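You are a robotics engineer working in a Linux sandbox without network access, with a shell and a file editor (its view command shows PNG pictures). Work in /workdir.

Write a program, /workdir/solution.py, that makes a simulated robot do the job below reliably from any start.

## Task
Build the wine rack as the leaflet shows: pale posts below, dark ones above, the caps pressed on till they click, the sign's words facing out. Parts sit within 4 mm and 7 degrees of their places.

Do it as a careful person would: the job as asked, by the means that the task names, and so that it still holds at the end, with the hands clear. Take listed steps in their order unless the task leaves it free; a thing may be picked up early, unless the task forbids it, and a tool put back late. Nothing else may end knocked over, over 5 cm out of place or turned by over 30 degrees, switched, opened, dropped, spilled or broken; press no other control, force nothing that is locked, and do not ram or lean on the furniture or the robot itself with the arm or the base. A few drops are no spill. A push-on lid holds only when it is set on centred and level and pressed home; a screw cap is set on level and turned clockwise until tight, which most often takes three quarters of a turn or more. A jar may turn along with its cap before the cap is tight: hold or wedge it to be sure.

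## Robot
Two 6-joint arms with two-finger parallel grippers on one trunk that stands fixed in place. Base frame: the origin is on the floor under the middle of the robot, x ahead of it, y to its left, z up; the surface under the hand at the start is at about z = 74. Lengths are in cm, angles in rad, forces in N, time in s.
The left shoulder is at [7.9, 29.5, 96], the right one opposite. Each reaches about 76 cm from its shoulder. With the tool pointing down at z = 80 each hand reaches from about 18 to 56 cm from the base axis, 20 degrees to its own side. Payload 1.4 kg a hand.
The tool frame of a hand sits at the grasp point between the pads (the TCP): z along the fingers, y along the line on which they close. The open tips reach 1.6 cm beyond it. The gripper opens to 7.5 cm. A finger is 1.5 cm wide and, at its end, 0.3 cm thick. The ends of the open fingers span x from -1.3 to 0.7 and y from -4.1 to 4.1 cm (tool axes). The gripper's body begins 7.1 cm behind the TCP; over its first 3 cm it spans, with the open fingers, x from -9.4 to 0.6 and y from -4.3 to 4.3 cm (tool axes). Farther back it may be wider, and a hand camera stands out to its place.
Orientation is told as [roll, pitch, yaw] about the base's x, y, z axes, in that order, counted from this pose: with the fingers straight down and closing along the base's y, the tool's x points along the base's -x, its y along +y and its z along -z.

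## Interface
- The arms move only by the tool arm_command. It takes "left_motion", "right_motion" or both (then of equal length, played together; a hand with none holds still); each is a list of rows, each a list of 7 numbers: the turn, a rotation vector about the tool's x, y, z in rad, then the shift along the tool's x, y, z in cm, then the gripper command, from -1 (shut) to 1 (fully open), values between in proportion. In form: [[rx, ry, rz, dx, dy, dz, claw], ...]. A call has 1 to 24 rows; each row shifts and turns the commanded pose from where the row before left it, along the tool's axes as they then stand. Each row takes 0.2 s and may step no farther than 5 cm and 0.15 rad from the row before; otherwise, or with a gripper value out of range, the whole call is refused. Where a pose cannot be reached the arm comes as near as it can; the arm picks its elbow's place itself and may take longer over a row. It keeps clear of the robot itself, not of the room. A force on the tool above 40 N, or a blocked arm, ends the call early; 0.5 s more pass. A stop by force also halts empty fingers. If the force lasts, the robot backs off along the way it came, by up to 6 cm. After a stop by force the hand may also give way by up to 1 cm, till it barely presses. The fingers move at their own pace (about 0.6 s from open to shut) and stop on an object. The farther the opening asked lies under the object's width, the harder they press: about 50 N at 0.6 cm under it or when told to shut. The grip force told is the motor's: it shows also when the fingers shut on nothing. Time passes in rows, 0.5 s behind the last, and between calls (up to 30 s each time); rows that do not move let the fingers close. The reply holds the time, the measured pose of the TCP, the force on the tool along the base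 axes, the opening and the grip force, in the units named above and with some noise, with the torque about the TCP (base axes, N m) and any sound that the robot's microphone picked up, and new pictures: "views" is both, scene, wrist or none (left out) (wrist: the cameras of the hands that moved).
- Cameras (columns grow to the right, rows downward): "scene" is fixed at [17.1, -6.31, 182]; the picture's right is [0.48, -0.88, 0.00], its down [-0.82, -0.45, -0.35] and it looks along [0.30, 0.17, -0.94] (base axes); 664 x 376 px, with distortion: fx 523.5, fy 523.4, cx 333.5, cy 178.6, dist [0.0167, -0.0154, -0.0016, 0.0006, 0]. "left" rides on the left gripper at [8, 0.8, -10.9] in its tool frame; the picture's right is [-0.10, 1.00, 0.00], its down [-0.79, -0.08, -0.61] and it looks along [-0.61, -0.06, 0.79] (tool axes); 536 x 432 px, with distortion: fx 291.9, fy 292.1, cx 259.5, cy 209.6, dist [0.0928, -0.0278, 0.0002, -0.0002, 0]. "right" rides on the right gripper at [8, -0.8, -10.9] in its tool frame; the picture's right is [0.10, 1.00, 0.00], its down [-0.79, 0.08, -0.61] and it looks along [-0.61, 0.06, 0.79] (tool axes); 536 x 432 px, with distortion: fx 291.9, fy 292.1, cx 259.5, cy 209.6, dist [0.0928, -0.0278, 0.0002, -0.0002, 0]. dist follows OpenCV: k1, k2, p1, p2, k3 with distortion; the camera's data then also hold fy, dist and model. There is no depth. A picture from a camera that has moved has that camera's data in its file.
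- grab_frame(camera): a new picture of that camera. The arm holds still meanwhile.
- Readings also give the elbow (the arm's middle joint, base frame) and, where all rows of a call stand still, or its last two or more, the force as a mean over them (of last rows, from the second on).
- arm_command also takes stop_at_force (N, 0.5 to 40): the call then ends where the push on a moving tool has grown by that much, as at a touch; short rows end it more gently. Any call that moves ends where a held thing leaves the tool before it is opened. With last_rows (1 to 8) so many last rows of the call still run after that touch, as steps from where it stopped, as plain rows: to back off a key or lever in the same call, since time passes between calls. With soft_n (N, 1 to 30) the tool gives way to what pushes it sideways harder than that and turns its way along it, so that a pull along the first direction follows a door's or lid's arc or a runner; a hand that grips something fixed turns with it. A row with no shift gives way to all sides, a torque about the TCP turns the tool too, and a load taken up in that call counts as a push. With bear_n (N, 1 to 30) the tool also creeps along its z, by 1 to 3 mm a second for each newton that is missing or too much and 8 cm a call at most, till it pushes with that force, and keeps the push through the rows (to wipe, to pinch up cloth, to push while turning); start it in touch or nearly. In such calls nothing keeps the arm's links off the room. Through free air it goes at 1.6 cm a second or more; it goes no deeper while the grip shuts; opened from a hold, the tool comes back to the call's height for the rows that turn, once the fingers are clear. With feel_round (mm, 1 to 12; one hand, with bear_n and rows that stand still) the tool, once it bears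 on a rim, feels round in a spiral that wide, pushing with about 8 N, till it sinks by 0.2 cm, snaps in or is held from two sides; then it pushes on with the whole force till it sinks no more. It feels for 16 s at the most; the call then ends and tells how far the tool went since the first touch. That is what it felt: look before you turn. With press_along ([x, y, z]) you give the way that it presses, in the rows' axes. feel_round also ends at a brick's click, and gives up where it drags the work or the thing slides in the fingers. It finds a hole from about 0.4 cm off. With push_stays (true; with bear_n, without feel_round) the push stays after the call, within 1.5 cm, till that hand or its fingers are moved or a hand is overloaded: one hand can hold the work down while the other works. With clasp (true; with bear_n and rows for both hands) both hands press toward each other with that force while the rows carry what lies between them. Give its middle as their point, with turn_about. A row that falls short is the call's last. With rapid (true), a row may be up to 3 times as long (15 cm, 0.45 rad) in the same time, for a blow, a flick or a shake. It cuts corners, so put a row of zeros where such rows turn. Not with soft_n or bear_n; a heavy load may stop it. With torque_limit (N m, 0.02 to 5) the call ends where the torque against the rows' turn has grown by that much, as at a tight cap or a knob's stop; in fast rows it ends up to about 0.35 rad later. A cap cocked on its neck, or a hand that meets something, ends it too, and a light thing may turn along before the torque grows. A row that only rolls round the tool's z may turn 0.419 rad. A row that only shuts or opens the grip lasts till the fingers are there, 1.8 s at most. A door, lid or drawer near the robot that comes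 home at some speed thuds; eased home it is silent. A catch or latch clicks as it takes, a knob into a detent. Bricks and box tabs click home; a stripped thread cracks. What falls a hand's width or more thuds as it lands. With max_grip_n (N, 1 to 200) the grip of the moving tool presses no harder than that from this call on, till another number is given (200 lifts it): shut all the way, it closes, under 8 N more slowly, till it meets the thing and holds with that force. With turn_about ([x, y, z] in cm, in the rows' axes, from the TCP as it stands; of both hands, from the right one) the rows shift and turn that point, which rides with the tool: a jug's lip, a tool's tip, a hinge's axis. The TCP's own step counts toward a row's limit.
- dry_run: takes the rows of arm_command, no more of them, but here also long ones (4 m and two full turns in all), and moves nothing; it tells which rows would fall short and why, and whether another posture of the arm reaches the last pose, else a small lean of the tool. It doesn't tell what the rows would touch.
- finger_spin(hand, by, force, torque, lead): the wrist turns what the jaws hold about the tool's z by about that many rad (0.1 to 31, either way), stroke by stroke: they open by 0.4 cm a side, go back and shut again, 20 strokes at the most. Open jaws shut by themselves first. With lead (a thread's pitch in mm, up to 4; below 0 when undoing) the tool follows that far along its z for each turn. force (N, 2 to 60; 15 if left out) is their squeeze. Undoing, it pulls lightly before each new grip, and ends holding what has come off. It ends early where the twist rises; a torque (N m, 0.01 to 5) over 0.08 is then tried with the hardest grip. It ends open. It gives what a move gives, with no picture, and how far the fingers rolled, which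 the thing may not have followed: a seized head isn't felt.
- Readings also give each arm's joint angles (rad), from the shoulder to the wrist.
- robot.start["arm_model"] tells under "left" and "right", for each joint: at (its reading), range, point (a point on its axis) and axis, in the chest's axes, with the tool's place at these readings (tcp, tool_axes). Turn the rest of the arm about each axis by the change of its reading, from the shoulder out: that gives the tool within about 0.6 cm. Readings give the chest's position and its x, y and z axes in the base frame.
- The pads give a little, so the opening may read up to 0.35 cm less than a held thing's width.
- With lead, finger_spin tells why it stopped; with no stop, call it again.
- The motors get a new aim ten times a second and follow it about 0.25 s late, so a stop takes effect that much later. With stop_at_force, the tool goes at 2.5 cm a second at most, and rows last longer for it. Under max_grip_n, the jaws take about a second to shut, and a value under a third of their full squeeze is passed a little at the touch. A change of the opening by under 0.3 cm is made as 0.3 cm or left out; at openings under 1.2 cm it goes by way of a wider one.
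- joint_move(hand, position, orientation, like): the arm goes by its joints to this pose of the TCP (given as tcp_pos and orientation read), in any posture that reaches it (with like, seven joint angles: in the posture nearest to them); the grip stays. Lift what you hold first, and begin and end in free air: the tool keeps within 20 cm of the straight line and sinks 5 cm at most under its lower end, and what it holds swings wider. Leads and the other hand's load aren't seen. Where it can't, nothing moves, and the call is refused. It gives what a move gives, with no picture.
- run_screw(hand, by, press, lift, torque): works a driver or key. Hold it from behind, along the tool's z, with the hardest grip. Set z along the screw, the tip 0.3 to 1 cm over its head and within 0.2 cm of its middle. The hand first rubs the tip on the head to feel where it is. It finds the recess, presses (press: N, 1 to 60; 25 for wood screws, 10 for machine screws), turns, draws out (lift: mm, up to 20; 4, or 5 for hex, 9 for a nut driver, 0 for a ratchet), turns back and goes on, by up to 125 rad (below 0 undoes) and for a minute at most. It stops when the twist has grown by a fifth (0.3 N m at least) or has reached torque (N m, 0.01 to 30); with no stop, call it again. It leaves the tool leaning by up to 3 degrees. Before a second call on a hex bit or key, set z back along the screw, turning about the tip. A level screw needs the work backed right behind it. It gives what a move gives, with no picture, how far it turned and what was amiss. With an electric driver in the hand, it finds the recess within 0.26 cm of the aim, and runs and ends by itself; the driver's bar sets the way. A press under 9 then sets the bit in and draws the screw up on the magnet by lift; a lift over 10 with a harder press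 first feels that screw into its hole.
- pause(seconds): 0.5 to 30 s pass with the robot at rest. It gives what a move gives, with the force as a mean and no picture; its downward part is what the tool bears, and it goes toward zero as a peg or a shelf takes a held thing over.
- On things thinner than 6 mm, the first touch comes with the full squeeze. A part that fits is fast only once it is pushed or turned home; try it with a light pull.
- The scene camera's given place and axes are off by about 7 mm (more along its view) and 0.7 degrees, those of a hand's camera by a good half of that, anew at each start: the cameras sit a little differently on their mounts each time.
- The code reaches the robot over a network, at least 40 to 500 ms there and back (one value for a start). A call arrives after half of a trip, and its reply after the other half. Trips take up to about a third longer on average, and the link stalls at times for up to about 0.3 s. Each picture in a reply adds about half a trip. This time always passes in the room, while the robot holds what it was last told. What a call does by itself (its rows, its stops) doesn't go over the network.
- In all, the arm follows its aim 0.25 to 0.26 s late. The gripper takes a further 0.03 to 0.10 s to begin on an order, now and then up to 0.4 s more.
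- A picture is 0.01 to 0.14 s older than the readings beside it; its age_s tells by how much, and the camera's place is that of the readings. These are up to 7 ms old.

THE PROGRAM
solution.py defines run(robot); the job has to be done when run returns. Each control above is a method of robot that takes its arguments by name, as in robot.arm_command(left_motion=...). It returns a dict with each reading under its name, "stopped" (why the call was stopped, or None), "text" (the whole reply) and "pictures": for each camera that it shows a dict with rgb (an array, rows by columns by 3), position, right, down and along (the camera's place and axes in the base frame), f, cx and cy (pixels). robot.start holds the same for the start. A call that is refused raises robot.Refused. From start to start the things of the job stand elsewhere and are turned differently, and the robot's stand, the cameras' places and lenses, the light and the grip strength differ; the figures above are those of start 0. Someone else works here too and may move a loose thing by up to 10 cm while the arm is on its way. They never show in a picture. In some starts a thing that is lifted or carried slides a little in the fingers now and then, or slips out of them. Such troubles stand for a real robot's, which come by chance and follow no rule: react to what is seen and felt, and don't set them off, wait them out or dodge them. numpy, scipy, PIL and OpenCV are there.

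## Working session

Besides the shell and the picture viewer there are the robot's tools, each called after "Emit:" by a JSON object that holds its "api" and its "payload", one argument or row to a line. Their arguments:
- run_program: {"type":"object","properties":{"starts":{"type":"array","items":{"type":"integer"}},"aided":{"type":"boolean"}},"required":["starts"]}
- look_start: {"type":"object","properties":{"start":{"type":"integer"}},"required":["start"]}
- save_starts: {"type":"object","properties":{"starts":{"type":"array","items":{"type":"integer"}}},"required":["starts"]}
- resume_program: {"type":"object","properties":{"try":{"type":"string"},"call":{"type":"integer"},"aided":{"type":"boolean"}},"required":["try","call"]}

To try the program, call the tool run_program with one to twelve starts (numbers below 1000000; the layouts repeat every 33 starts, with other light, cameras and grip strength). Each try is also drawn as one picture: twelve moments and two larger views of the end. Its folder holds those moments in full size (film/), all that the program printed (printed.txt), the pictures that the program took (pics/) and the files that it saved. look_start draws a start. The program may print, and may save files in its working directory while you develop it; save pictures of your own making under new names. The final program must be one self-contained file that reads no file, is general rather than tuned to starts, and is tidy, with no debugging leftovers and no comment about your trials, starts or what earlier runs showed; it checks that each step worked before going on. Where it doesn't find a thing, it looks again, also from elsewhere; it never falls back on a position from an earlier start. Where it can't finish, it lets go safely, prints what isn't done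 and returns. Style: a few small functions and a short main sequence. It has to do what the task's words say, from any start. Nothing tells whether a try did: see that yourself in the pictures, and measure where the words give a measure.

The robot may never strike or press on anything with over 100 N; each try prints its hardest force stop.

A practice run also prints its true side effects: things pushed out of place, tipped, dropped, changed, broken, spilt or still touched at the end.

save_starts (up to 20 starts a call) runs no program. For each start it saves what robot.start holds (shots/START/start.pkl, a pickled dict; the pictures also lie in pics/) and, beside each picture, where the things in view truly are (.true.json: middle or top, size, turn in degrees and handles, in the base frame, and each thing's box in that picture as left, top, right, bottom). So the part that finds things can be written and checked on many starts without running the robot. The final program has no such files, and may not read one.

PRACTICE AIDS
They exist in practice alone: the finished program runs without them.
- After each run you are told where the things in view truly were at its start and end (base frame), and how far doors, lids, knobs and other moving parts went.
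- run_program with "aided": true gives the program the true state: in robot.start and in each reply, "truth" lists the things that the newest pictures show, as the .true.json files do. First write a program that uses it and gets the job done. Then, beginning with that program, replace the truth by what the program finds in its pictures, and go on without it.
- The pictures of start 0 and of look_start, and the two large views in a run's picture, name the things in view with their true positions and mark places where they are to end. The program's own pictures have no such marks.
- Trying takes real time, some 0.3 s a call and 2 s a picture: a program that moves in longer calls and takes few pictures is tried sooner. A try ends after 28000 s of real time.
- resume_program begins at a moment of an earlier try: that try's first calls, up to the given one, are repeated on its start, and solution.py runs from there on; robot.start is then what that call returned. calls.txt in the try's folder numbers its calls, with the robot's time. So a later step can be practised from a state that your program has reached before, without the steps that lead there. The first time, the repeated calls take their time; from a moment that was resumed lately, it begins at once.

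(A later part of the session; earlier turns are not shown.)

```bash
cd /workdir && cat src/a_base.py src/b_parts.py src/c_arm.py
```

```text
import itertools

import cv2
import numpy as np
from scipy import ndimage
from scipy.sparse.csgraph import dijkstra
from scipy.spatial.transform import Rotation as Rot


class Trouble(Exception):
    """A step did not work out."""


# ---------------------------------------------------------------- rigid poses (4x4, cm)

DOWN = np.diag([-1.0, 1.0, -1.0, 1.0])


def pose(p=(0, 0, 0), turn=(0, 0, 0)):
    T = np.eye(4)
    T[:3, :3] = cv2.Rodrigues(np.array(turn, float))[0]
    T[:3, 3] = p
    return T


def shift(x=0.0, y=0.0, z=0.0):
    return pose((x, y, z))


def flat(x, y, z, yaw=0.0):
    return pose((x, y, z), (0, 0, yaw))


def pointing(p, yaw, lean):
    """The tool at p, its fingers down and swung forward by lean toward yaw."""
    return flat(*p, yaw) @ pose(turn=(0, -lean, 0)) @ DOWN


def inv(T):
    return np.linalg.inv(T)


def apply(T, points):
    return np.asarray(points, float) @ np.swapaxes(T[..., :3, :3], -1, -2) + (
        T[..., None, :3, 3] if T.ndim > 2 else T[:3, 3])


def rotation_vector(R):
    v = (R[..., [2, 0, 1], [1, 2, 0]] - R[..., [1, 2, 0], [2, 0, 1]]) / 2
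    return unit(v) * np.arctan2(norm(v), (np.einsum("...ii", R) - 1) / 2)[..., None]


def twist(T):
    """The shift and the rotation vector of a pose, or of several."""
    return np.concatenate([T[..., :3, 3], rotation_vector(T[..., :3, :3])], -1)


def skew(v):
    return np.array([[0, -v[2], v[1]], [v[2], 0, -v[0]], [-v[1], v[0], 0]])


def adjoint(T):
    """Turns a small motion in a frame's own axes into one in the base frame."""
    R = T[:3, :3]
    return np.block([[R, skew(T[:3, 3]) @ R], [np.zeros((3, 3)), R]])


def heading(T):
    return np.arctan2(T[1, 0], T[0, 0])


def wrap(angle):
    return (angle + np.pi) % (2 * np.pi) - np.pi


def norm(v):
    return np.linalg.norm(v, axis=-1)


def unit(v):
    return v / np.maximum(norm(v), 1e-9)[..., None]
# ---------------------------------------------------------------- the kit

TABLE = 74.0
WOOD, DARK, BRASS, BLUE, BLACK, GREY, OTHER = range(7)
BOARD, RIM, RAIL, POST, CAP, MAT = 1.8, 2.8, 2.8, 7.4, 2.3, 0.8  # heights
DOWEL = 4.2  # a dowel's free length
ROWS, SPAN, SLOT = (-4.8, 7.2), 14.0, -8.57  # the dowels and the sign's slot on the base
BACKDROP = 200  # flat things are drawn behind all that stands on them
LANDS = (-4.2, 4.2)  # where a rail has its full height between the scallops


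def slab(x0, x1, y0, y1, z0, z1, nx=1, ny=1):
    xs, ys = np.linspace(x0, x1, nx + 1), np.linspace(y0, y1, ny + 1)
    return [np.array(list(itertools.product(xs[i:i + 2], ys[j:j + 2], (z0, z1))))
            for i in range(nx) for j in range(ny)]


def lathe(profile, x=0.0, y=0.0):
    a = np.arange(20) * np.pi / 10
    return [np.vstack([np.c_[x + r * np.cos(a), y + r * np.sin(a), 0 * a + z] for r, z in profile])]


def painted(pieces, paint, behind=0.0):
    """Convex pieces with their colour, and how much farther back than they lie they are drawn."""
    return [(points, paint, behind) for points in pieces]


def dowel(x, y, z):
    top = z + DOWEL
    return painted(lathe([(0.4, z), (0.4, z + RAIL)], x, y)
                   + lathe([(0.4, z + RAIL), (0.4, top - 0.3), (0.25, top)], x, y), WOOD)


def base_pieces():
    pieces = painted(slab(-16, 16, -9.85, 9.85, 0, BOARD, 6, 4), DARK, BACKDROP)
    for x, y in itertools.product((-SPAN, SPAN), ROWS):
        pieces += dowel(x, y, BOARD)
    for s in (-1, 1):
        pieces += painted(slab(-3.95, 3.95, SLOT + 0.4 * s, SLOT + 0.75 * s, RIM, RIM, 3)
                          + slab(3.6 * s, 3.95 * s, SLOT - 0.4, SLOT + 0.4, RIM, RIM), BRASS)
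    return pieces


def rail_pieces():
    u, radius = np.linspace(-2.97, 2.97, 7), 3.98
    xs = np.r_[-15.6, -12.4, u - 8.4, u, u + 8.4, 12.4, 15.6]
    hs = np.r_[RAIL, RAIL, np.tile(RAIL - 1.33 + radius - np.sqrt(radius ** 2 - u ** 2), 3), RAIL, RAIL]
    body = [np.array([(xs[k], y, z) for k in (i, i + 1) for y in (-1.1, 1.1) for z in (0, hs[k])])
            for i in range(len(xs) - 1)]
    return painted(body, WOOD) + painted(lathe([(0.46, RAIL)], -SPAN) + lathe([(0.46, RAIL)], SPAN), DARK, -0.3)


def post_pieces(paint):
    body = sum((lathe([(1.1, POST * i / 3), (1.1, POST * (i + 1) / 3)]) for i in range(3)), [])
    return painted(body, paint) + dowel(0, 0, POST)


class Shape:
    def __init__(self, pieces):
        points, paints, behind = zip(*pieces)
        self.points, self.paints, self.behind = np.vstack(points), np.array(paints), np.array(behind)
        self.ends = np.cumsum([0] + [len(p) for p in points])
        self.middles = np.array([p.mean(0) for p in points])
        self.level = np.array([np.ptp(p[:, 2]) == 0 for p in points])


SHAPES = {kind: Shape(pieces) for kind, pieces in {
    "base": base_pieces(),
    "rail": rail_pieces(),
    "pale post": post_pieces(WOOD),
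    "dark post": post_pieces(DARK),
    "cap": painted(lathe([(1.1, 0)] + [(1.1 * np.cos(a), 1.75 + 0.55 * np.sin(a)) for a in (0, 0.5, 1, 1.5)]), BRASS),
    "sign": painted(slab(-3.5, 3.5, -0.3, 0.3, 0, 1.05, 3) + slab(-3.5, 3.5, -0.3, 0.3, 1.05, 4.2, 3), BLACK),
    "stand": painted(slab(-4.5, 4.5, -2.05, 2.05, 0, 0.4, 2), WOOD, BACKDROP)
    + painted(slab(-3.75, 3.75, -0.9, -0.5, 0.4, 1.45, 3) + slab(-3.75, 3.75, 0.5, 0.9, 0.4, 1.45, 3), WOOD),
    "mat": painted(slab(-10.4, 10.4, -9, 9, 0, MAT, 4, 3), BLUE, BACKDROP),
}.items()}


class Frame:
    """A pose that is being estimated, given in the frame of its parent (none: the robot's base)."""

    def __init__(self, T, parent=None):
        self.T, self.parent = T, parent

    def world(self):
        return self.T if self.parent is None else self.parent.world() @ self.T

    def slopes(self):
        return adjoint(self.world())

    def state(self):
        return self.T

    def restore(self, T, step):
        self.T = T @ pose(step[:3], step[3:])


class Part(Frame):
    def __init__(self, kind, T):
        super().__init__(T)
        self.kind, self.shape = kind, SHAPES[kind]
        self.under = []  # the parts that are set on it

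    def covered(self):
        """Which of its pieces lie inside or right under the parts that are set on it."""
        hidden = np.zeros(len(self.shape.paints), bool)
        for other in self.under:
            x, y, z = apply(inv(other.world()) @ self.world(), self.shape.middles).T
            low, high = other.shape.points.min(0), other.shape.points.max(0)
            hidden |= (low[0] < x) & (x < high[0]) & (np.abs(y) < 0.5) & (-0.2 < z) & (z < min(high[2], RAIL) - 0.2)
        return hidden
# ---------------------------------------------------------------- the arms

JOINTS = [0, 1, 3, 4, 5, 6]
# What is unknown of an arm: joint offsets, their drift with posture, sag under gravity, its stand.
OFFSET, DRIFT, SAG, STAND = (slice(6 * i, 6 * i + 6) for i in range(4))
ARM_DOUBT = np.r_[[0.04] * 6, np.radians([0.12, 0.12, 0.12, 0.15, 0.15, 0.15]),
                  0, 0.02, 0.02, 0.02, 0.02, 0, [0.7] * 3, [0.02] * 3]
STIFFNESS = np.array([80, 80, 80, 11, 11, 10]) * 100.0  # N cm for each rad that a joint trails its command
FRICTION = np.radians([0.3, 0.62, 0.62, 0.48, 0.47, 0.42])  # how far a joint trails before it moves
FINGERTIP = np.array([0.64, 0, 1.6])
FINGER = np.array([(1.6, -0.7, 0.3), (-5.2, -8.2, 2.35), (-7.2, -9.4, 2.7)])  # z, the back edge's x, thickness


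def gripper_pieces(gap):
    finger = np.array([(x, y + gap / 2, z) for z, back, thick in FINGER for x in (back, 0.65) for y in (0, thick)])
    return [finger, finger * [1, -1, 1]] + slab(-9.4, 0.6, -4.3, 4.3, -10.1, -6.3)


def finger_spheres():
    """Spheres (x, y, z, radius) that fill a shut finger."""
    for z in (1.15, 0.2, -1.0, -2.4, -4.0, -5.8):
        back, thick = (np.interp(-z, -FINGER[:, 0], FINGER[:, i]) for i in (1, 2))
        radius = max(0.45, thick / 2 + 0.1)
        for x in np.linspace(back + radius, 0.65 - radius, int((0.65 - back) / (1.7 * radius)) + 1):
            yield x, thick / 2, z, radius


FINGER_SPHERES = np.array(list(finger_spheres()))
HAND_SPHERES = np.array([(x, y, -8.6, 2.0) for x in (-7.6, -4.4, -1.2) for y in (-2.6, 0, 2.6)]
                        + [(-4.4, 0, -12.5, 3.6), (1, 0, -13, 1), (3.5, 0, -13, 1), (6, 0, -13, 1), (9.1, 0, -12.3, 2.6)])


class Arm:
    """One arm: where its motors say it is, and where it truly is by the estimated errors."""

    def __init__(self, side, start):
        model = start["arm_model"][side]
        self.side, self.parent = side, None
        self.chest = shift(*start["chest position"])
        self.axes = unit(np.array(model["axis"], float)[JOINTS])
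        self.pivots = apply(self.chest, np.array(model["point"])[JOINTS])
        self.rest, self.range = np.array(model["at"])[JOINTS], np.array(model["range"])[JOINTS]
        self.tool = self.chest @ pose(model["tcp"], Rot.from_matrix(np.array(model["tool_axes"]).T).as_rotvec())
        self.screws = np.zeros((6, 4, 4))
        for screw, axis, pivot in zip(self.screws, self.axes, self.pivots):
            screw[:3] = np.c_[skew(axis), np.cross(pivot, axis)]
        self.errors = np.zeros(len(ARM_DOUBT))
        self.read(start)
        self.aim, self.opening, self.load = self.q, self.gap, None
        self.bias, self.sense = np.zeros(6), np.zeros(6)
        self.grip, self.camera = Frame(np.eye(4), self), Camera(self, start["pictures"][side])

    def read(self, reply):
        T = shift(*reply[self.side + "_tcp_pos"])
        T[:3, :3] = Rot.from_euler("xyz", reply[self.side + "_orientation"]).as_matrix()
        self.reading = T @ DOWN
        self.q = self.solve(self.reading, np.array(reply[self.side + "_joint angles"])[JOINTS], true=False)[0]
        self.gap = reply[self.side + "_finger_gap"]
        self.force = np.array(reply[self.side + "_wrist_force"])

    def chain(self, q):
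        """The tool's pose, the joints' places and their axes for these joint angles."""
        a = (q - self.rest)[..., None, None]
        links = np.eye(4) + np.sin(a) * self.screws + (1 - np.cos(a)) * (self.screws @ self.screws)
        for i in range(1, 6):
            links[..., i, :, :] = links[..., i - 1, :, :] @ links[..., i, :, :]
        R = links[..., :3, :3]
        places = (R @ self.pivots[..., None])[..., 0] + links[..., :3, 3]
        return links[..., 5, :, :] @ self.tool, places, (R @ self.axes[..., None])[..., 0]

    def weights(self, q):
        """How much of the arm's weight bears on each joint, about 1 at most."""
        T, places, axes = self.chain(q)
        levers = (T[..., None, :3, 3] + 2 * places[..., 5:, :]) / 3 - places
        return (levers[..., 0] * axes[..., 1] - levers[..., 1] * axes[..., 0]) / [1, 35, 30, 12, 12, 1]

    def true_chain(self, q):
        e = self.errors
        T, places, axes = self.chain(q + e[OFFSET] + e[DRIFT] + e[SAG] * self.weights(q))
        stand = self.chest @ pose(*np.split(e[STAND], 2)) @ inv(self.chest)
        return stand @ T, apply(stand, places), axes @ stand[:3, :3].T

    def world(self):
        return self.true_chain(self.q)[0]

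    def spheres(self, q, gap=None, limbs_only=False):
        """Middles and radii of spheres that fill the arm and the hand."""
        T, places, _ = self.true_chain(q)
        fingers = FINGER_SPHERES + [0, (self.gap if gap is None else gap) / 2, 0, 0]
        hand = HAND_SPHERES[-5:] if limbs_only else np.vstack([fingers, fingers * [1, -1, 1, 1], HAND_SPHERES])
        limbs = [places[..., i, :] * (1 - t) + places[..., i + 1, :] * t for i in (1, 2) for t in np.arange(6) / 6]
        limbs = np.stack(limbs[2:] + [places[..., i, :] for i in (3, 4, 5)], -2)
        return np.concatenate([apply(T, hand[:, :3]), limbs], -2), np.r_[hand[:, 3], [4.5] * 11, 4, 4]

    def coarse(self, q):
        """Fewer spheres, for the arm as an obstacle."""
        return [(point, max(radius, 1.2)) for i, (point, radius) in enumerate(zip(*self.spheres(q))) if radius > 1.9 or i % 3 == 0]

    def strain(self, q):
        """Grows as joints near their limits or the elbow straightens; infinite beyond."""
        room = np.minimum(q - self.range[:, 0] - [0.2, 0.6, 0.2, 0, 0.25, 0], self.range[:, 1] - q - [0.2, 0, 0.5, 0, 0.25, 0])
        return np.where(room.min(-1) > 0.05, np.exp(-room / 0.12).sum(-1), np.inf)

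    def yielding(self, q, force):
        """By how much the commands must lead the joints for the tool to push with this force."""
        T, places, axes = self.true_chain(q)
        return np.cross(axes, T[..., None, :3, 3] - places) @ force / STIFFNESS

    def slopes(self):
        """How the tool moves with each of the errors."""
        _, places, axes = self.true_chain(self.q)
        joints = np.c_[np.cross(places, axes), axes].T
        return np.c_[joints, joints, joints * self.weights(self.q), adjoint(self.chest)]

    def state(self):
        return self.errors

    def restore(self, errors, step):
        self.errors = errors + step

    def solve(self, T, q=None, true=True):
        """Joint angles that bring the tool to a pose (or to each of several), and whether they do."""
        if q is None:
            q = self.guess(T)
        q = np.broadcast_to(q, T.shape[:-2] + (6,))
        slack = 0.03 if true else -0.1
        for _ in range(30):
            now, places, axes = self.true_chain(q) if true else self.chain(q)
            turn = rotation_vector(T[..., :3, :3] @ np.swapaxes(now[..., :3, :3], -1, -2))
            miss = np.concatenate([T[..., :3, 3] - now[..., :3, 3], 20 * turn], -1)
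            if norm(miss).max() < 2e-3:
                break
            J = np.concatenate([np.cross(axes, now[..., None, :3, 3] - places), 20 * axes], -1)
            step = np.linalg.solve(J @ np.swapaxes(J, -1, -2) + 0.5 * np.eye(6), J @ miss[..., None])[..., 0]
            step /= np.maximum(1, np.abs(step).max(-1, keepdims=True) / 0.4)
            q = np.clip(q + step, self.range[:, 0] + slack, self.range[:, 1] - slack)
        return q, norm(miss) < 0.02

    def reach(self, poses):
        """Joint angles for poses close by."""
        q, reached = self.solve(np.array(poses), self.q)
        if not reached[-1]:
            raise Trouble(f"a place is out of the {self.side} arm's reach")
        return q

    def guess(self, T):
        """The upright posture, swung toward a pose and rolled as it is."""
        def angles(T):
            out = T[..., :3, 3] - 15 * T[..., :3, 2] - self.pivots[0]
            swing = np.arctan2(out[..., 1], out[..., 0])
            return swing, wrap(np.arctan2(-T[..., 0, 1], T[..., 1, 1]) - swing)
        (swing, roll), (swing0, roll0) = angles(T), angles(self.tool)
        q = np.broadcast_to(self.rest, T.shape[:-2] + (6,)).copy()
        q[..., 0] += (swing - swing0) * self.axes[0, 2]
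        q[..., 5] += (roll - roll0) * np.sign(self.axes[5, 2])
        return np.clip(q, *self.range.T)

    def led(self, path):
        """The commands for these joint angles: each joint is led by as much as its friction holds it back."""
        commands, last = [], self.q
        for q in path:
            moved = np.abs(q - last) > 0.002
            self.sense, last = np.where(moved, np.sign(q - last), self.sense), np.where(moved, q, last)
            commands.append(q + self.bias + FRICTION * self.sense)
        return commands

    def rows(self, path):
        """arm_command rows that lead through these joint angles, and the angles at each row's end."""
        stops = [self.aim]
        for q in path:
            poses = self.chain(np.linspace(stops[-1], q, 9))[0]
            steps = twist(inv(poses[:-1]) @ poses[1:])
            count = max(norm(steps[:, :3]).max() / 0.56, norm(steps[:, 3:]).max() / 0.0175, np.abs(q - stops[-1]).max() / 0.15)
            stops += list(np.linspace(stops[-1], q, int(count) + 2)[1:])
        poses = self.chain(np.array(stops))[0]
        steps = twist(inv(poses[:-1]) @ poses[1:])
        return [[*map(float, s[3:]), *map(float, s[:3]), self.opening / 3.75 - 1] for s in steps], stops[1:]
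```

```bash
cd /workdir && cat src/d_vision.py src/e_scene.py src/f_find.py
```

```text
# ---------------------------------------------------------------- pictures

# A colour is log(red/green), log(blue/green) and log(green), against the table's. For each surface:
# its paint, mean and spread, and how the first number goes with the third and the second with the first.
COLOURS = [(WOOD, (0.24, -0.38, -0.45), (0.04, 0.055, 0.35), (-0.08, -2.2)),
           (WOOD, (0.16, -0.28, -0.30), (0.03, 0.045, 0.30), (-0.10, -1.8)),
           (DARK, (0.31, -0.24, -1.10), (0.07, 0.045, 0.30), (-0.16, -1.2)),
           (DARK, (0.40, -0.31, -1.60), (0.10, 0.100, 0.40), (-0.20, -0.8)),
           (DARK, (0.58, -0.80, -2.20), (0.17, 0.350, 0.40), (-0.30, -0.2)),
           (BRASS, (0.28, -1.20, -0.60), (0.05, 0.250, 0.35), (-0.07, -5.0)),
           (BRASS, (0.42, -1.20, -1.20), (0.08, 0.300, 0.50), (-0.35, -0.2)),
           (BLUE, (-0.18, 0.19, -1.12), (0.04, 0.040, 0.30), (-0.05, -0.5)),
           (BLACK, (0.00, 0.00, -1.30), (0.04, 0.060, 0.35), (-0.05, -1.2)),
           (GREY, (0.00, 0.00, 0.00), (0.02, 0.025, 0.27), (-0.06, -1.3)),
           (OTHER, (0.09, -0.10, -0.10), (0.03, 0.045, 0.28), (-0.07, -1.2)),
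           (OTHER, (0.06, -0.13, -0.10), (0.02, 0.025, 0.25), (-0.05, -1.0)),
           (OTHER, (-0.19, -0.05, -0.15), (0.03, 0.040, 0.30), (0.10, 1.5))]
LOW, STEP, BINS = np.array([-0.4, -2.2, -3.0]), np.array([0.015, 0.025, 0.15]), np.array([94, 104, 27])


def colour_table():
    """The chance of each paint for every colour."""
    cells = LOW + STEP * np.indices(BINS).reshape(3, -1).T
    table = np.zeros((7, len(cells)), np.float32)
    for paint, mean, spread, slopes in COLOURS:
        off = cells - mean
        off[:, :2] -= off[:, [2, 0]] * slopes
        table[paint] += (1 + ((off / spread) ** 2).sum(1) / 4) ** -3.5 / np.prod(spread)
    return table / table.sum(0)


PAINTS = colour_table()


def log_colours(rgb):
    r, g, b = cv2.split(cv2.log(cv2.GaussianBlur(rgb.astype(np.float32), (0, 0), 0.8) + 2))
    return cv2.merge([r - g, b - g, g])


class Camera(Frame):
    """A hand's camera: its mount on the tool, its lens and its colour cast."""

    def __init__(self, arm, picture):
        axes = np.c_[picture["right"], picture["down"], picture["along"]]
        super().__init__(inv(arm.reading) @ pose(picture["position"], Rot.from_matrix(axes).as_rotvec()), arm)
        self.size = picture["rgb"].shape[1::-1]
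        self.focus, self.centre = np.array([picture["f"], picture["fy"]]), np.array([picture["cx"], picture["cy"]])
        K = np.vstack([np.c_[np.diag(self.focus), self.centre], [0, 0, 1]])
        self.lens = cv2.initUndistortRectifyMap(K, np.array(picture["dist"]), None, K, self.size, cv2.CV_32FC1)
        inside = cv2.remap(np.ones(self.size[::-1], np.uint8), *self.lens, cv2.INTER_NEAREST)
        self.outside = cv2.erode(inside, np.ones((5, 5)), borderValue=0) == 0
        self.white = None

    def balance(self, pictures):
        """Takes the table's colour as white: what is bright and has the hue of the grey gripper."""
        samples = []
        for picture in pictures:
            colours = log_colours(picture["rgb"])
            grey = colours[-60:-10, 180:350].mean((0, 1))
            colours = colours[:200:3, ::3].reshape(-1, 3)
            samples.append(colours[(norm(colours[:, :2] - grey[:2]) < 0.15) & (colours[:, 2] > grey[2] + 0.6)])
        self.white = np.median(np.vstack(samples), 0)

    def fingertip(self, pictures):
        """The pixel of the shut fingers' tip: the top of what stays dark in all pictures."""
        green = [cv2.GaussianBlur(cv2.remap(p["rgb"][..., 1], *self.lens, cv2.INTER_LINEAR), (0, 0), 0.7)
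                 for p in pictures]
        dark = cv2.connectedComponents((np.max(green, 0) < 0.7 * np.exp(self.white[2])).astype(np.uint8))[1]
        fingers = dark[:, 200:320] == dark[380, 260]
        top = fingers.any(1).argmax()
        return np.array([200 + np.flatnonzero(fingers[top + 2]).mean(), top - 0.5])

    def project(self, T, points):
        """Pixels and depths of points, for the camera standing at T."""
        local = apply(inv(T), points)
        return local[..., :2] / np.maximum(local[..., 2:], 0.1) * self.focus + self.centre, local[..., 2]


def sample(image, pixels):
    pixels = np.clip(pixels, -1e4, 1e4).astype(np.float32)
    return cv2.remap(image, pixels, None, cv2.INTER_LINEAR, borderMode=cv2.BORDER_REPLICATE)


class View:
    """One picture without its distortion, with the chance of each paint and what the arms hide."""

    def __init__(self, owner, reply, other):
        camera, picture = owner.camera, reply["pictures"][owner.side]
        self.camera, self.reply, self.T = camera, reply, camera.world()
        self.rgb = cv2.remap(picture["rgb"].astype(np.float32), *camera.lens, cv2.INTER_CUBIC,
                             borderMode=cv2.BORDER_REPLICATE).clip(0, 255)
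        cell = np.clip((log_colours(self.rgb) - camera.white - LOW) / STEP + 0.5, 0, BINS - 1).astype(int)
        self.paint = PAINTS.take(cell @ [BINS[1] * BINS[2], BINS[2], 1], 1)
        self.blind = camera.outside.astype(np.uint8)
        for arm in (owner, other):
            for piece in gripper_pieces(arm.gap):
                pixels, depth = camera.project(self.T, apply(arm.world(), piece))
                if depth.min() > 1:
                    cv2.fillConvexPoly(self.blind, cv2.convexHull(pixels.astype(np.int32)), 1)
        for point, radius in zip(*other.spheres(other.q, limbs_only=True)):
            pixel, depth = camera.project(self.T, point)
            if depth > radius + 1:
                cv2.circle(self.blind, pixel.astype(int).tolist(), int(1.2 * radius * camera.focus[0] / depth), 1, -1)
        self.blind = self.taken = cv2.dilate(self.blind, np.ones((7, 7)))

    def outline(self, parts):
        """Points on the parts' outlines that should show as a change of colour."""
        T, size, pieces = self.camera.world(), np.array(self.camera.size), []
        for n, part in enumerate(parts):
            shape, W = part.shape, part.world()
            pixels, depth = self.camera.project(T, apply(W, shape.points))
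            low, high = (f.reduceat(np.c_[pixels, depth], shape.ends[:-1]) for f in (np.minimum, np.maximum))
            away = apply(W, shape.middles) - T[:3, 3]
            shown = (low[:, 2] > 2) & (high[:, :2] > 0).all(1) & (low[:, :2] < size).all(1) & ~part.covered()
            shown &= ~shape.level | (unit(away)[:, 2] < -0.3)
            for i in np.flatnonzero(shown):
                span = slice(shape.ends[i], shape.ends[i + 1])
                hull = cv2.convexHull(pixels[span].astype(np.float32), returnPoints=False)[:, 0]
                pieces.append((norm(away[i] * [1, 1, 1.3]) + shape.behind[i], n, shape.paints[i],
                               np.c_[pixels[span], shape.points[span]][np.r_[hull, hull[0]]]))
        if not pieces:
            return None
        distances, owners, paints, rings = zip(*sorted(pieces, key=lambda piece: -piece[0]))
        drawn = np.full(size[::-1], -1, np.int32)
        for i, ring in enumerate(rings):
            cv2.fillConvexPoly(drawn, np.round(ring[:-1, :2] * 16).astype(np.int32), i, 8, 4)
        self.taken = self.blind | (drawn >= np.sum(np.array(distances) > BACKDROP))
        first, along = np.vstack([r[:-1] for r in rings]), np.vstack([np.diff(r, axis=0) for r in rings])
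        length = np.clip(norm(along[:, :2]), 1e-6, 400)
        reached = np.cumsum(length)
        marks = np.arange(1, reached[-1], 4.0)
        edge = np.searchsorted(reached, marks)
        points = first[edge, 2:] + along[edge, 2:] * (1 - (reached[edge] - marks) / length[edge])[:, None]
        normals = unit(along[edge, :2])[:, ::-1] * [1, -1]
        piece = np.repeat(np.arange(len(rings)), [len(r) - 1 for r in rings])[edge]
        owner, paints = np.array(owners)[piece], np.array(paints + (GREY,))
        worlds = np.array([part.world() for part in parts])
        pixels = self.camera.project(T, apply(worlds[owner], points[:, None])[:, 0])[0]

        def at(image, offset):
            x, y = np.clip(np.round(pixels + offset * normals), 0, size - 1).astype(int).T
            return image[y, x]
        paint, beyond = paints[piece], paints[at(drawn, 2)]
        keep = (at(drawn, -1.5) == piece) & (at(drawn, 2) < piece) & (at(self.blind, 0) == 0)
        keep &= (beyond != paint) & (paints[at(drawn, 3.5)] != paint)
        return Edges(self, parts, owner[keep], points[keep], normals[keep], paint[keep], beyond[keep])


class Edges:
    """Outline points of one view, and where along its normal each one is seen."""

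    def __init__(self, view, parts, owner, points, normals, paint, beyond):
        self.view, self.parts, self.owner, self.points = view, parts, owner, points
        self.normals, self.paint, self.beyond = normals, paint, beyond
        self.seen, self.good, self.reach = None, None, None

    def place(self):
        """The points' pixels, and how far these move along the normals with a motion of the part."""
        camera = self.view.camera
        T, worlds = camera.world(), np.array([part.world() for part in self.parts])
        X = apply(worlds[self.owner], self.points[:, None])[:, 0]
        pixels, depth = camera.project(T, X)
        push = np.c_[self.normals * camera.focus, -(self.normals * (pixels - camera.centre)).sum(1)]
        push = push / depth[:, None] @ T[:3, :3].T
        return pixels, np.c_[push, np.cross(X, push)]

    def search(self, reach):
        """Finds the step from each point's paint to another, within so many pixels."""
        view, pixels, rows = self.view, self.place()[0], np.arange(len(reach))

        def line(offsets):
            return pixels[:, None] + self.normals[:, None] * offsets[..., None]
        offsets = np.arange(-int(reach.max()) - 3, int(reach.max()) + 4.0)
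        chance = np.zeros((len(rows), len(offsets)))
        for paint in np.unique(self.paint):
            chance[self.paint == paint] = sample(view.paint[paint], line(offsets)[self.paint == paint])
        hidden = sample(view.blind, line(offsets))
        mean = ndimage.uniform_filter1d(chance, 3)
        step, offsets = (mean[:, 1:-5] - mean[:, 5:-1]) * (hidden[:, 3:-3] == 0), offsets[3:-3]
        share = np.abs(offsets) / reach[:, None]
        best = (step * np.exp(-0.5 * share ** 2) * (share <= 1)).argmax(1)
        fine = np.arange(-3, 3.1, 0.5)
        across = line(offsets[best, None] + fine)
        colours = sum(sample(view.rgb, across + self.normals[:, None, ::-1] * [s, -s]) for s in (-1, 0, 1)) / 3
        change = colours[:, -2:].mean(1) - colours[:, :2].mean(1)
        slope = np.einsum("nkc,nc->nk", colours[:, 2:] - colours[:, :-2], unit(change)).clip(0)
        slope = (slope - 0.4 * slope.max(1, keepdims=True)).clip(0) + 1e-6
        self.seen = line((offsets[best] + slope @ fine[1:-1] / slope.sum(1))[:, None])[:, 0]
        self.good, self.reach = (step[rows, best] > 0.3) & (share[rows, best] <= 1) & (norm(change) > 12), reach

    def misses(self):
        pixels, slopes = self.place()
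        return ((pixels - self.seen) * self.normals).sum(1), slopes
# ---------------------------------------------------------------- the estimate of arms, cameras and parts

RESTING = np.array([1, 1, 0.03, 0.002, 0.002, 0.05])  # doubt about a part on the table, for 1 cm
MODEL_DOUBT = np.diag([0.015] * 3 + [0.001] * 3) ** 2  # what one picture cannot tell of a part


class Scene:
    """A Kalman filter over the arms' errors, the cameras' mounts and the poses of all parts."""

    def __init__(self):
        self.slots, self.cov, self.parts = {}, np.zeros((0, 0)), []

    def doubt(self, node, spread):
        """Forgets how well a thing is known, and takes this spread instead."""
        if node not in self.slots:
            self.slots[node] = slice(len(self.cov), len(self.cov) + len(spread))
            self.cov = np.pad(self.cov, (0, len(spread)))
        own = self.slots[node]
        self.cov[own], self.cov[:, own] = 0, 0
        self.loosen(node, spread)

    def loosen(self, node, spread):
        own = self.slots[node]
        self.cov[own, own] += np.diag(np.square(spread))

    def drift(self, arm, before):
        """An arm has moved: the part of its error that depends on the posture fades."""
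        kept = np.exp(-norm(arm.q - before) / 0.8 - 0.03)
        fade = np.ones(len(self.cov))
        fade[self.slots[arm]][DRIFT] = kept
        self.cov *= np.outer(fade, fade)
        arm.errors[DRIFT] *= kept
        fresh = np.zeros(len(ARM_DOUBT))
        fresh[DRIFT] = ARM_DOUBT[DRIFT] * np.sqrt(1 - kept ** 2)
        self.loosen(arm, fresh)

    def slopes(self, node):
        """How a thing moves with each number of the estimate."""
        J = np.zeros((6, len(self.cov)))
        while node is not None:
            J[:, self.slots[node]] = node.slopes()
            node = node.parent
        return J

    def links(self, edges):
        """For each part in a view: its points, and how it moves against the camera."""
        camera = self.slopes(edges.view.camera)
        return [(edges.parts[n], edges.owner == n, self.slopes(edges.parts[n]) - camera)
                for n in np.unique(edges.owner)]

    def spread(self, edges):
        """By how many pixels each outline point may be off."""
        slopes, variance = edges.place()[1], np.zeros(len(edges.owner))
        for _, own, J in self.links(edges):
            variance[own] = ((slopes[own] @ (J @ self.cov @ J.T)) * slopes[own]).sum(1)
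        return np.sqrt(variance)

    def equations(self, matches, tolerance, ignore):
        H, b = np.zeros_like(self.cov), np.zeros(len(self.cov))
        for edges in matches:
            miss, slopes = edges.misses()
            scale = np.maximum(0.6, edges.reach * tolerance)
            weight = edges.good / (1 + (miss / scale) ** 2) ** 2 / (1.5 * scale) ** 2
            for part, own, J in self.links(edges):
                if part not in ignore:
                    weighted, frame = slopes[own].T * weight[own], part.slopes()
                    A = weighted @ slopes[own]
                    damp = J.T @ inv(np.eye(6) + A @ frame @ MODEL_DOUBT @ frame.T)
                    H, b = H + damp @ A @ J, b + damp @ weighted @ miss[own]
        return H, b

    def snapshot(self):
        return {node: node.state() for node in self.slots}, self.cov.copy()

    def restore(self, snapshot, step=None):
        states, self.cov = snapshot[0], snapshot[1].copy()
        for node, own in self.slots.items():
            node.restore(states[node], np.zeros(own.stop - own.start) if step is None else step[own])

    def measure(self, J, miss, spread):
        """Takes in a measurement that the estimate misses by so much."""
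        gain = self.cov @ J.T @ inv(J @ self.cov @ J.T + np.diag(np.square(spread)))
        self.restore(self.snapshot(), -gain @ miss)
        self.cov -= gain @ J @ self.cov

    def measure_mount(self, camera, pixel):
        """Sets a camera's mount by the pixel at which it sees the shut fingers' tip."""
        def tip(step):
            return camera.project(camera.T @ pose(step[:3], step[3:]), FINGERTIP)[0]
        J = np.zeros((2, len(self.cov)))
        J[:, self.slots[camera]] = np.transpose([(tip(e * 1e-3) - tip(-e * 1e-3)) / 2e-3 for e in np.eye(6)])
        if norm(tip(np.zeros(6)) - pixel) < 30:
            self.measure(J, tip(np.zeros(6)) - pixel, [1.0, 1.2])

    def fit(self, views, ignore=()):
        """Moves the estimate till the outlines lie on the pictures' edges.

        Gives for each part how many outline points should show, and how many of them do."""
        before, step, gain, tally = self.snapshot(), np.zeros(len(self.cov)), np.eye(len(self.cov)), {}
        for shrink in 0.45 ** np.arange(5):
            matches = [view.outline(self.parts) for view in views]
            matches = [edges for edges in matches if edges is not None and len(edges.owner)]
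            for edges in matches:
                edges.search(np.maximum(3, shrink * np.minimum(3 * self.spread(edges) + 2, 60)))
            for tolerance in (0.7, 0.35, 0.2):
                H, b = self.equations(matches, tolerance, ignore)
                gain = inv(np.eye(len(H)) + self.cov @ H)
                step = gain @ self.cov @ (H @ step - b)
                self.restore(before, step)
            if all(edges.reach.max() <= 4 for edges in matches):
                break
        self.cov = gain @ self.cov
        self.cov = (self.cov + self.cov.T) / 2
        for edges in matches:
            edges.view.T, edges.view.edges = edges.view.camera.world(), edges
            hit = edges.good & (np.abs(edges.misses()[0]) < 1.5)
            for part, own, _ in self.links(edges):
                tally[part] = tally.get(part, 0) + np.array([own.sum(), hit[own].sum()])
        return tally
# ---------------------------------------------------------------- finding parts in a plan of the table

CELL = 0.4
PLAN = np.stack(np.meshgrid(np.arange(8, 84, CELL), np.arange(-64, 84, CELL), indexing="ij"), -1)


def plan_view(views, paint, height):
    """From -1 to 1: how much the views agree that there is this paint at this height over the table."""
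    points = np.dstack([PLAN, np.full(PLAN.shape[:2], TABLE + height)])
    total, weights = 0, 1e-2
    for view in views:
        pixels, depth = view.camera.project(view.T, points)
        weight = (sample(view.taken, pixels) == 0) * (depth > 5) * (35 / norm(points - view.T[:3, 3])) ** 4
        total, weights = total + weight * (2 * sample(view.paint[paint], pixels) - 1), weights + weight
    return (total / weights).astype(np.float32)


# For each kind: its paint, the heights at which that shows, its half length and half width.
LOOKS = {"base": (DARK, [BOARD], 16, 9.85), "mat": (BLUE, [MAT], 10.4, 9), "rail": (WOOD, [0, 1.4], 15.6, 1.1),
         "pale post": (WOOD, [1.5, 3.5, 5.5, 7.5], 0.8, 0.8), "dark post": (DARK, [1.5, 3.5, 5.5, 7.5], 0.8, 0.8),
         "cap": (BRASS, [0.5, 1.6], 0.8, 0.8), "stand": (WOOD, [0.4], 4.5, 2.05), "sign": (BLACK, [2.2, 4.0], 3.2, 0.4)}


def footprint(points, T, half, margin=0.0):
    """How much of each cell lies within a rectangle."""
    local = (points - T[:2, 3]) @ T[:2, :2]
    return np.clip((np.add(half, margin) - np.abs(local)) / CELL + 0.5, 0, 1).prod(-1)


def table_edges(views):
    """The table's front edge (x) and its right and left edges (y)."""
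    other = plan_view(views, OTHER, 0) - plan_view(views, GREY, 0)
    xs, ys = PLAN[:, 0, 0], PLAN[0, :, 1]
    front = xs[np.cumsum(other[:, np.abs(ys - 10) < 45].mean(1) + 0.1)[xs < 35].argmax()]
    across = np.cumsum(other[(xs > front + 3) & (xs < front + 35)].mean(0))
    return front, ys[across[ys < -30].argmax()], ys[np.where(ys > 40, across, np.inf).argmin()]


def candidates(views, kind, taken, edges):
    """Places at which the pictures look like a part of this kind, the likeliest first."""
    paint, heights, *half = LOOKS[kind]
    plan = np.mean([plan_view(views, paint, h) for h in heights], 0)
    for part in taken:
        plan -= (plan + 1) * footprint(PLAN, part.world(), LOOKS[part.kind][2:], 0.5)
    reach = np.arange(-int((norm(half) + 2) / CELL), int((norm(half) + 2) / CELL) + 1) * CELL
    cells = np.stack(np.meshgrid(reach, reach, indexing="ij"), -1)
    yaws, scores = np.arange(0, np.pi, 0.8 / half[0]) if half[0] > 1 else [0.0], []
    for yaw in yaws:
        inner, near, far = (footprint(cells, flat(0, 0, 0, yaw), half, margin) for margin in (0, 0.6, 1.4))
        kernel = 0.6 * inner / inner.sum() - 0.4 * (far - near) / (far - near).sum()
        scores.append(cv2.filter2D(plan, -1, kernel.astype(np.float32), borderType=cv2.BORDER_CONSTANT))
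    score, turn = np.max(scores, 0), np.argmax(scores, 0)
    score[(PLAN[..., 0] < edges[0]) | (PLAN[..., 1] < edges[1]) | (PLAN[..., 1] > edges[2])] = -1
    while True:
        best = np.unravel_index(score.argmax(), score.shape)
        T = flat(*PLAN[best], TABLE, yaws[turn[best]])
        yield score[best], T
        score[footprint(PLAN, T, 2 * np.array(half)) > 0] = -1
```

```bash
cd /workdir && cat src/g_space.py src/h_rig.py src/i_survey.py
```

```text
# ---------------------------------------------------------------- keeping clear of things


def block(x, y, z, radius=0.0):
    """A box with these ranges and rounded edges: its pose, its half sizes without the rounding, the radius."""
    ranges = np.array([x, y, z], float)
    return shift(*ranges.mean(1)), np.ptp(ranges, axis=1) / 2 - radius, radius


def rod(radius, z, x=0.0, y=0.0):
    return block((x - radius, x + radius), (y - radius, y + radius), z, 0.7 * radius)


CORNERS = list(itertools.product((-SPAN, SPAN), ROWS))
SOLIDS = {"base": [block((-16, 16), (-9.85, 9.85), (0, BOARD)), block((-4, 4), (SLOT - 0.75, SLOT + 0.75), (0, RIM))]
          + [rod(0.4, (0, BOARD + DOWEL), x, y) for x, y in CORNERS],
          "rail": [block((-15.6, 15.6), (-1.1, 1.1), (0, RAIL))],
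          "pale post": [rod(1.1, (0, POST)), rod(0.4, (POST, POST + DOWEL))],
          "dark post": [rod(1.1, (0, POST)), rod(0.4, (POST, POST + DOWEL))],
          "cap": [rod(1.1, (0, CAP))],
          "sign": [block((-3.5, 3.5), (-0.3, 0.3), (0, 4.2))],
          "stand": [block((-4.5, 4.5), (-2.05, 2.05), (0, 0.4)), block((-3.75, 3.75), (-0.9, 0.9), (0, 1.45))],
          "mat": [block((-10.4, 10.4), (-9, 9), (0, MAT))]}
TRUNK = [block((-12, 15), (-42, 42), (60, 90)), block((-14, 3), (-12, 12), (60, 190))]
TOP = block((0, 200), (-200, 200), (0, TABLE))


def room(edges):
    """The table, the wall beside it and the space in which the leaflet leans."""
    front, right, _ = edges
    place, half, _ = block((0, 20), (right + 37, right + 93), (0, 32))
    leaflet = pose((front + 42, 0, TABLE), (0, 0.35, 0)) @ place, half, 0.0
    return [TOP, block((0, 200), (-200, right - 2), (0, 200)), leaflet]


def filling(kind):
    """Spheres (x, y, z, radius) that fill a part."""
    spheres = []
    for T, half, radius in SOLIDS[kind]:
        size = max(0.6, half.min() + radius)
        ends = np.maximum(half + radius - size, 0)
        for point in itertools.product(*(np.linspace(-e, e, int(e / size + 1.5)) for e in ends)):
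            spheres.append((*apply(T, point), 1.15 * size))
    return np.array(spheres)


class Space:
    """What stands in the way of an arm."""

    def __init__(self, arm, fixed, parts, spheres=()):
        self.arm = arm
        self.solids = fixed + [(shift(*point), np.zeros(3), radius) for point, radius in spheres]
        self.solids += [(part.world() @ T, half, radius) for part in parts for T, half, radius in SOLIDS[part.kind]]

    def gaps(self, points, radii=0.0):
        """For each set of spheres, the distance from every solid."""
        cloud, gaps = np.ascontiguousarray(points.reshape(-1, 3).T), []
        for T, half, radius in self.solids:
            over = np.abs(T[:3, :3].T @ cloud - (T[:3, 3] @ T[:3, :3])[:, None]) - half[:, None]
            gap = np.sqrt((np.maximum(over, 0) ** 2).sum(0)) + np.minimum(over.max(0), 0)
            gaps.append((gap.reshape(points.shape[:-1]) - radii).min(-1) - radius)
        return np.stack(gaps, -1)

    def body(self, q):
        """The spheres of the arm and of what it holds."""
        points, radii = self.arm.spheres(q, None if self.arm.load else self.arm.opening)
        load = self.arm.load
        if load is not None:
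            spheres = filling(load.kind)
            held = apply(self.arm.true_chain(q)[0] @ load.parent.T @ load.T, spheres[:, :3])
            points, radii = np.concatenate([points, held], -2), np.r_[radii, spheres[:, 3]]
        return points, radii

    def route(self, goal, margin=2.5):
        """Joint angles through which the arm gets to the goal; near its ends the way may be as tight as they are."""
        arm, rng = self.arm, np.random.default_rng(1)
        ends = np.array([arm.q, goal])
        end_points, end_gaps = self.body(ends)[0], self.gaps(*self.body(ends))

        def free(q):
            points, radii = self.body(q)
            away = norm(points[:, None] - end_points).max(-1)
            needed = np.minimum(margin, (end_gaps - 0.25 + 0.12 * away[..., None]).min(1))
            return (self.gaps(points, radii) > needed).all(1) & (np.isfinite(arm.strain(q)) | (away.min(1) < 10))

        def passable(a, b):
            sweep = norm(np.diff(self.body(np.linspace(a, b, 5))[0], axis=0)).max(1).sum()
            return free(np.linspace(a, b, int(sweep / 1.5) + 3)).all()
        if passable(*ends):
            return [goal]
        T = arm.true_chain(ends)[0]
        lifts = [shift(0, 0, up) @ T @ shift(z=-back) for up in (0, 4, 9, 15) for back in (0, 5, 10)]
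        nodes = [arm.solve(np.array(lifts[1:]), ends)[0].reshape(-1, 6)]
        for spread in (0.15, 0.3, 0.6):
            nodes.append(arm.q + rng.uniform(-0.1, 1.1, (120, 1)) * (goal - arm.q) + rng.normal(0, spread, (120, 6)))
        nodes = np.vstack(nodes)
        nodes = np.vstack([ends, nodes[free(nodes)]])
        costs, passed = norm((nodes[:, None] - nodes) * [1, 1, 0.8, 0.6, 0.5, 0.4]) ** 1.15 + 0.1, set()
        for _ in range(400):
            total, before = dijkstra(costs, indices=1, return_predecessors=True)
            if not np.isfinite(total[0]):
                break
            way = [0]
            while way[-1] != 1:
                way.append(before[way[-1]])
            for a, b in zip(way, way[1:]):
                if (a, b) not in passed and not passable(nodes[a], nodes[b]):
                    costs[a, b] = costs[b, a] = np.inf
                    break
                passed.add((a, b))
            else:
                return list(nodes[way[1:]])
        if margin > 1.5:
            return self.route(goal, 1.2)
        raise Trouble(f"the {arm.side} arm finds no free way")
# ---------------------------------------------------------------- moving and looking


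class Rig:
    """The robot with all that is known of it and of the table."""

    def __init__(self, robot):
        self.robot, self.scene = robot, Scene()
        self.arms = [Arm(side, robot.start) for side in ("left", "right")]
        for arm in self.arms:
            self.scene.doubt(arm, ARM_DOUBT)
            self.scene.doubt(arm.camera, [0.3] * 3 + [0.006] * 3)
        self.fixed = [block((15, 200), (-200, 200), (0, TABLE + 15))]  # till the table has been seen
        self.edges, self.base, self.missing, self.steps = None, Part("base", np.eye(4)), [], []
        self.reply, self.sounds, self.seen, self.top_post = robot.start, "", [], {}

    def other(self, arm):
        return self.arms[arm is self.arms[0]]

    def space(self, arm, without=(), alone=False):
        other = self.other(arm)
        parts = [part for part in self.scene.parts if part is not arm.load and part not in without]
        unknown = [rod(11, (0, TABLE + part.shape.points[:, 2].max()), *part.T[:2, 3]) for part in self.missing if part.T[0, 3]]
        return Space(arm, TRUNK + self.fixed + unknown, parts, [] if alone else other.coarse(other.q))

    def take(self, reply):
        self.reply = reply
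        for arm in self.arms:
            before = arm.q
            arm.read(reply)
            if np.abs(arm.q - before).max() > 5e-4:
                self.scene.drift(arm, before)

    def play(self, paths, rest=1, **options):
        """Leads arms through lists of joint angles, and lets them rest for some rows."""
        plans = {arm: arm.rows(path) for arm, path in paths.items()}
        count, self.sounds = max(len(rows) for rows, _ in plans.values()) + rest, ""
        motions = {arm.side + "_motion": (rows + [[0.0] * 6 + rows[-1][6:]] * count)[:count]
                   for arm, (rows, _) in plans.items()}
        for first in range(0, count, 24):
            reply = self.robot.arm_command(**{hand: rows[first:first + 24] for hand, rows in motions.items()}, **options)
            self.take(reply)
            self.sounds += " ".join(line for line in reply["text"].splitlines() if "sound" in line)
            short = "out of reach" in reply["text"] and "a pose was out of reach"
            for arm, path in paths.items():
                arm.aim = arm.q if reply["stopped"] or short else path[-1]
            if reply["stopped"] or short:
                raise Trouble(reply["stopped"] or short)
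        return reply

    def move(self, arm, q):
        """Goes to these joint angles around all that is in the way."""
        way = self.space(arm).route(q)
        log("move", arm.side, len(way), arm.true_chain(q)[0][:3, 3])  # dev
        self.play({arm: arm.led([stop for stop in way for _ in range(2)])})
        miss = twist(inv(arm.world()) @ arm.true_chain(q)[0])
        if norm(miss[:3]) > 2.5 or norm(miss[3:]) > 0.12:
            arm.aim = arm.q
            raise Trouble(f"the {arm.side} arm did not get where it was sent")

    def follow(self, arm, path, learn=0.0, push=0.0):
        """Goes through joint angles close by; in free air it learns how far the joints trail, else it may push down."""
        commands = arm.led(path)
        commands[-1] += arm.yielding(path[-1], [0, 0, -push])
        self.play({arm: commands})
        arm.bias = np.clip(arm.bias + learn * (path[-1] - arm.q), -0.03, 0.03)
        log("   ", arm.side[0], len(path), "miss", arm.world()[:3, 3] - arm.true_chain(path[-1])[0][:3, 3], np.degrees(arm.q - path[-1]), arm.sense.astype(int), np.degrees(arm.bias) if learn else arm.force)  # dev

    def glide(self, arm, *poses, pace=1.2, learn=0.0, push=0.0):
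        """Takes the tool straight from pose to pose."""
        path = []
        for start, end in zip((arm.world(), *poses), poses):
            step = twist(inv(start) @ end)
            count = int(max(norm(step[:3]) / pace, norm(step[3:]) / 0.06)) + 1
            path += [start @ pose(*np.split(step * (i + 1) / count, 2)) for i in range(count)]
        self.follow(arm, arm.reach(path), learn, push)

    def hover(self, arm, T, points, within):
        """Comes down to a pose till these points of its load are in place, all joints sliding as they will below it."""
        for learn in (1.0, 0.7, 0.5, 0.5):
            back, q = arm.reach([shift(z=0.5) @ T, T])
            back -= 0.6 * FRICTION * np.sign(q - back + 3e-4 * arm.sense)
            self.follow(arm, [back, back, (back + q) / 2, q], learn)
            if norm((apply(arm.world() @ inv(T), points) - points) * [1, 1, 0.3]).max() < within:
                break

    def relax(self, *arms):
        """Takes the strain out of the joints."""
        self.play({arm: [arm.q + arm.bias] for arm in arms}, rest=0)

    def set_fingers(self, opening, *arms):
        for arm in arms:
            arm.opening = opening
        self.play({arm: [arm.aim] for arm in arms}, rest=1)

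    def shoot(self, *arms):
        """A reply with the pictures of these hands."""
        return self.play({arm: [arm.aim] for arm in arms}, rest=0, views="wrist")

    def views(self, reply):
        return [View(arm, reply, self.other(arm)) for arm in self.arms if arm.side in reply["pictures"]]

    def look(self, *arms, ignore=()):
        """Takes pictures and fits the estimate to them."""
        self.seen = self.views(self.shoot(*arms))
        tally = self.scene.fit(self.seen, ignore)
        snap(self, tally)  # dev
        return tally
# ---------------------------------------------------------------- taking stock

KIT = {"mat": 1, "rail": 6, "pale post": 4, "dark post": 4, "cap": 4, "stand": 1, "sign": 1}
# Where the left and the right hand look from: x, y, z, yaw and lean in degrees.
TOUR = [((34, 20, 98, -15, 5), (27, -28, 98, 10, -10)), ((38, 16, 98, -60, 15), (40, -32, 98, 0, 20)),
        ((29, 32, 99, -30, -8), (44, -28, 98, 50, 5)), ((30, 46, 98, 0, -5), (28, -6, 98, 15, -8)),
        ((40, 46, 98, 0, 20), (38, -2, 98, 60, 15)), ((42, 38, 98, 75, 10), (40, -14, 98, -45, 10))]


def share(tally, part):
    """How much of a part's outline was seen where it should be."""
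    expected, hits = tally.get(part, (0, 0))
    return hits / (expected + 4)


def is_seen(tally, part):
    return share(tally, part) > (0.25 if part.kind == "sign" else 0.42)


def fit_each(rig, views):
    """Fits earlier pictures one by one, each with the arms as they then stood."""
    now, tally = rig.reply, {}
    for view in views:
        rig.take(view.reply)
        for part, counts in rig.scene.fit([view]).items():
            tally[part] = tally.get(part, 0) + counts
    rig.take(now)
    return tally


def set_down(rig, part, T, doubt):
    """Enters a part as standing loose at this pose."""
    part.parent, part.T = None, T
    rig.scene.doubt(part, doubt * RESTING)
    if part not in rig.scene.parts:
        rig.scene.parts.append(part)


def mislay(rig, part):
    """Enters a part as lost, with the place where it last was."""
    part.parent, part.T = None, part.world()
    rig.scene.parts.remove(part)
    rig.missing.append(part)


def ground(rig, T):
    """The pose raised onto the mat, if it is over it."""
    mats = [part for part in rig.scene.parts if part.kind == "mat" and footprint(T[:2, 3], part.T, LOOKS["mat"][2:]) > 0]
    return shift(z=TABLE + MAT * len(mats) - T[2, 3]) @ T


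def find_base(rig, views):
    """Finds the base, which way round it lies, and by it the first estimate of the arms' errors."""
    scene, T = rig.scene, next(candidates(views, "base", [], (0, -99, 99)))[1]
    set_down(rig, rig.base, T, 2.0)
    corners = apply(T, SHAPES["base"].middles)
    views = sorted(views, key=lambda view: sample(view.blind, view.camera.project(view.T, corners[None])[0]).mean())
    before, trials = scene.snapshot(), []
    for turn in (0, np.pi):
        scene.restore(before)
        rig.base.T = T @ flat(0, 0, 0, turn)
        fit_each(rig, views)
        trials.append((share(fit_each(rig, views), rig.base), scene.snapshot()))
    best, state = max(trials, key=lambda trial: trial[0])
    log("base", [round(t[0], 2) for t in trials])  # dev
    scene.restore(state)
    scene.cov *= 4
    fit_each(rig, views)
    return best > 0.5


def places(rig, views, kind, refused):
    """Poses at which a part of this kind may stand, the likeliest first."""
    if kind == "sign":
        for stand in (part for part in rig.scene.parts if part.kind == "stand" and not refused):
            yield stand.T @ flat(0, 0, 0.4, np.pi * (stand.T[0, 1] < 0))
    taken = [part for part in rig.scene.parts if part.kind not in ("mat", "stand") and part.parent is None]
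    for score, T in candidates(views, kind, taken + refused, rig.edges):
        if score < 0.22:
            return
        yield T if kind == "mat" else ground(rig, T @ flat(0, 0, 0, np.pi * (T[0, 1] < 0)))


def find_missing(rig, views):
    """Looks in these pictures for the parts whose places are not known."""
    refused = {kind: [] for kind in KIT}
    for _ in range(4):
        tried = []
        for kind in KIT:
            wanted = [part for part in rig.missing if part.kind == kind]
            for part, T in zip(wanted, places(rig, views, kind, refused[kind])):
                set_down(rig, part, T, 0.5)
                tried.append(part)
        tally = fit_each(rig, views) if tried else {}
        log("found", [(p.kind, p.T[:2, 3].round(0).tolist(), round(share(tally, p), 2)) for p in tried])  # dev
        for part in tried:
            if is_seen(tally, part):
                rig.missing.remove(part)
            else:
                rig.scene.parts.remove(part)
                refused[part.kind].append(Part(part.kind, part.T))


def tour(rig):
    replies = []
    rig.set_fingers(0.0, *rig.arms)
    for stop in TOUR:
        for arm, (x, y, z, yaw, lean) in zip(rig.arms, stop):
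            rig.move(arm, arm.solve(pointing((x, y, z), *np.radians([yaw, lean])))[0])
        replies.append(rig.shoot(*rig.arms))
    return replies


def take_stock(rig, replies):
    views = []
    for arm in rig.arms:
        pictures = [reply["pictures"][arm.side] for reply in replies]
        arm.camera.balance(pictures)
        rig.scene.measure_mount(arm.camera, arm.camera.fingertip(pictures))
    for reply in replies:
        rig.take(reply)
        views += rig.views(reply)
    if not find_base(rig, views):
        raise Trouble("the base is not to be seen")
    rig.edges = table_edges(views)
    rig.fixed = room(rig.edges)
    rig.missing = [Part(kind, np.eye(4)) for kind, count in KIT.items() for _ in range(count)]
    find_missing(rig, views)
```

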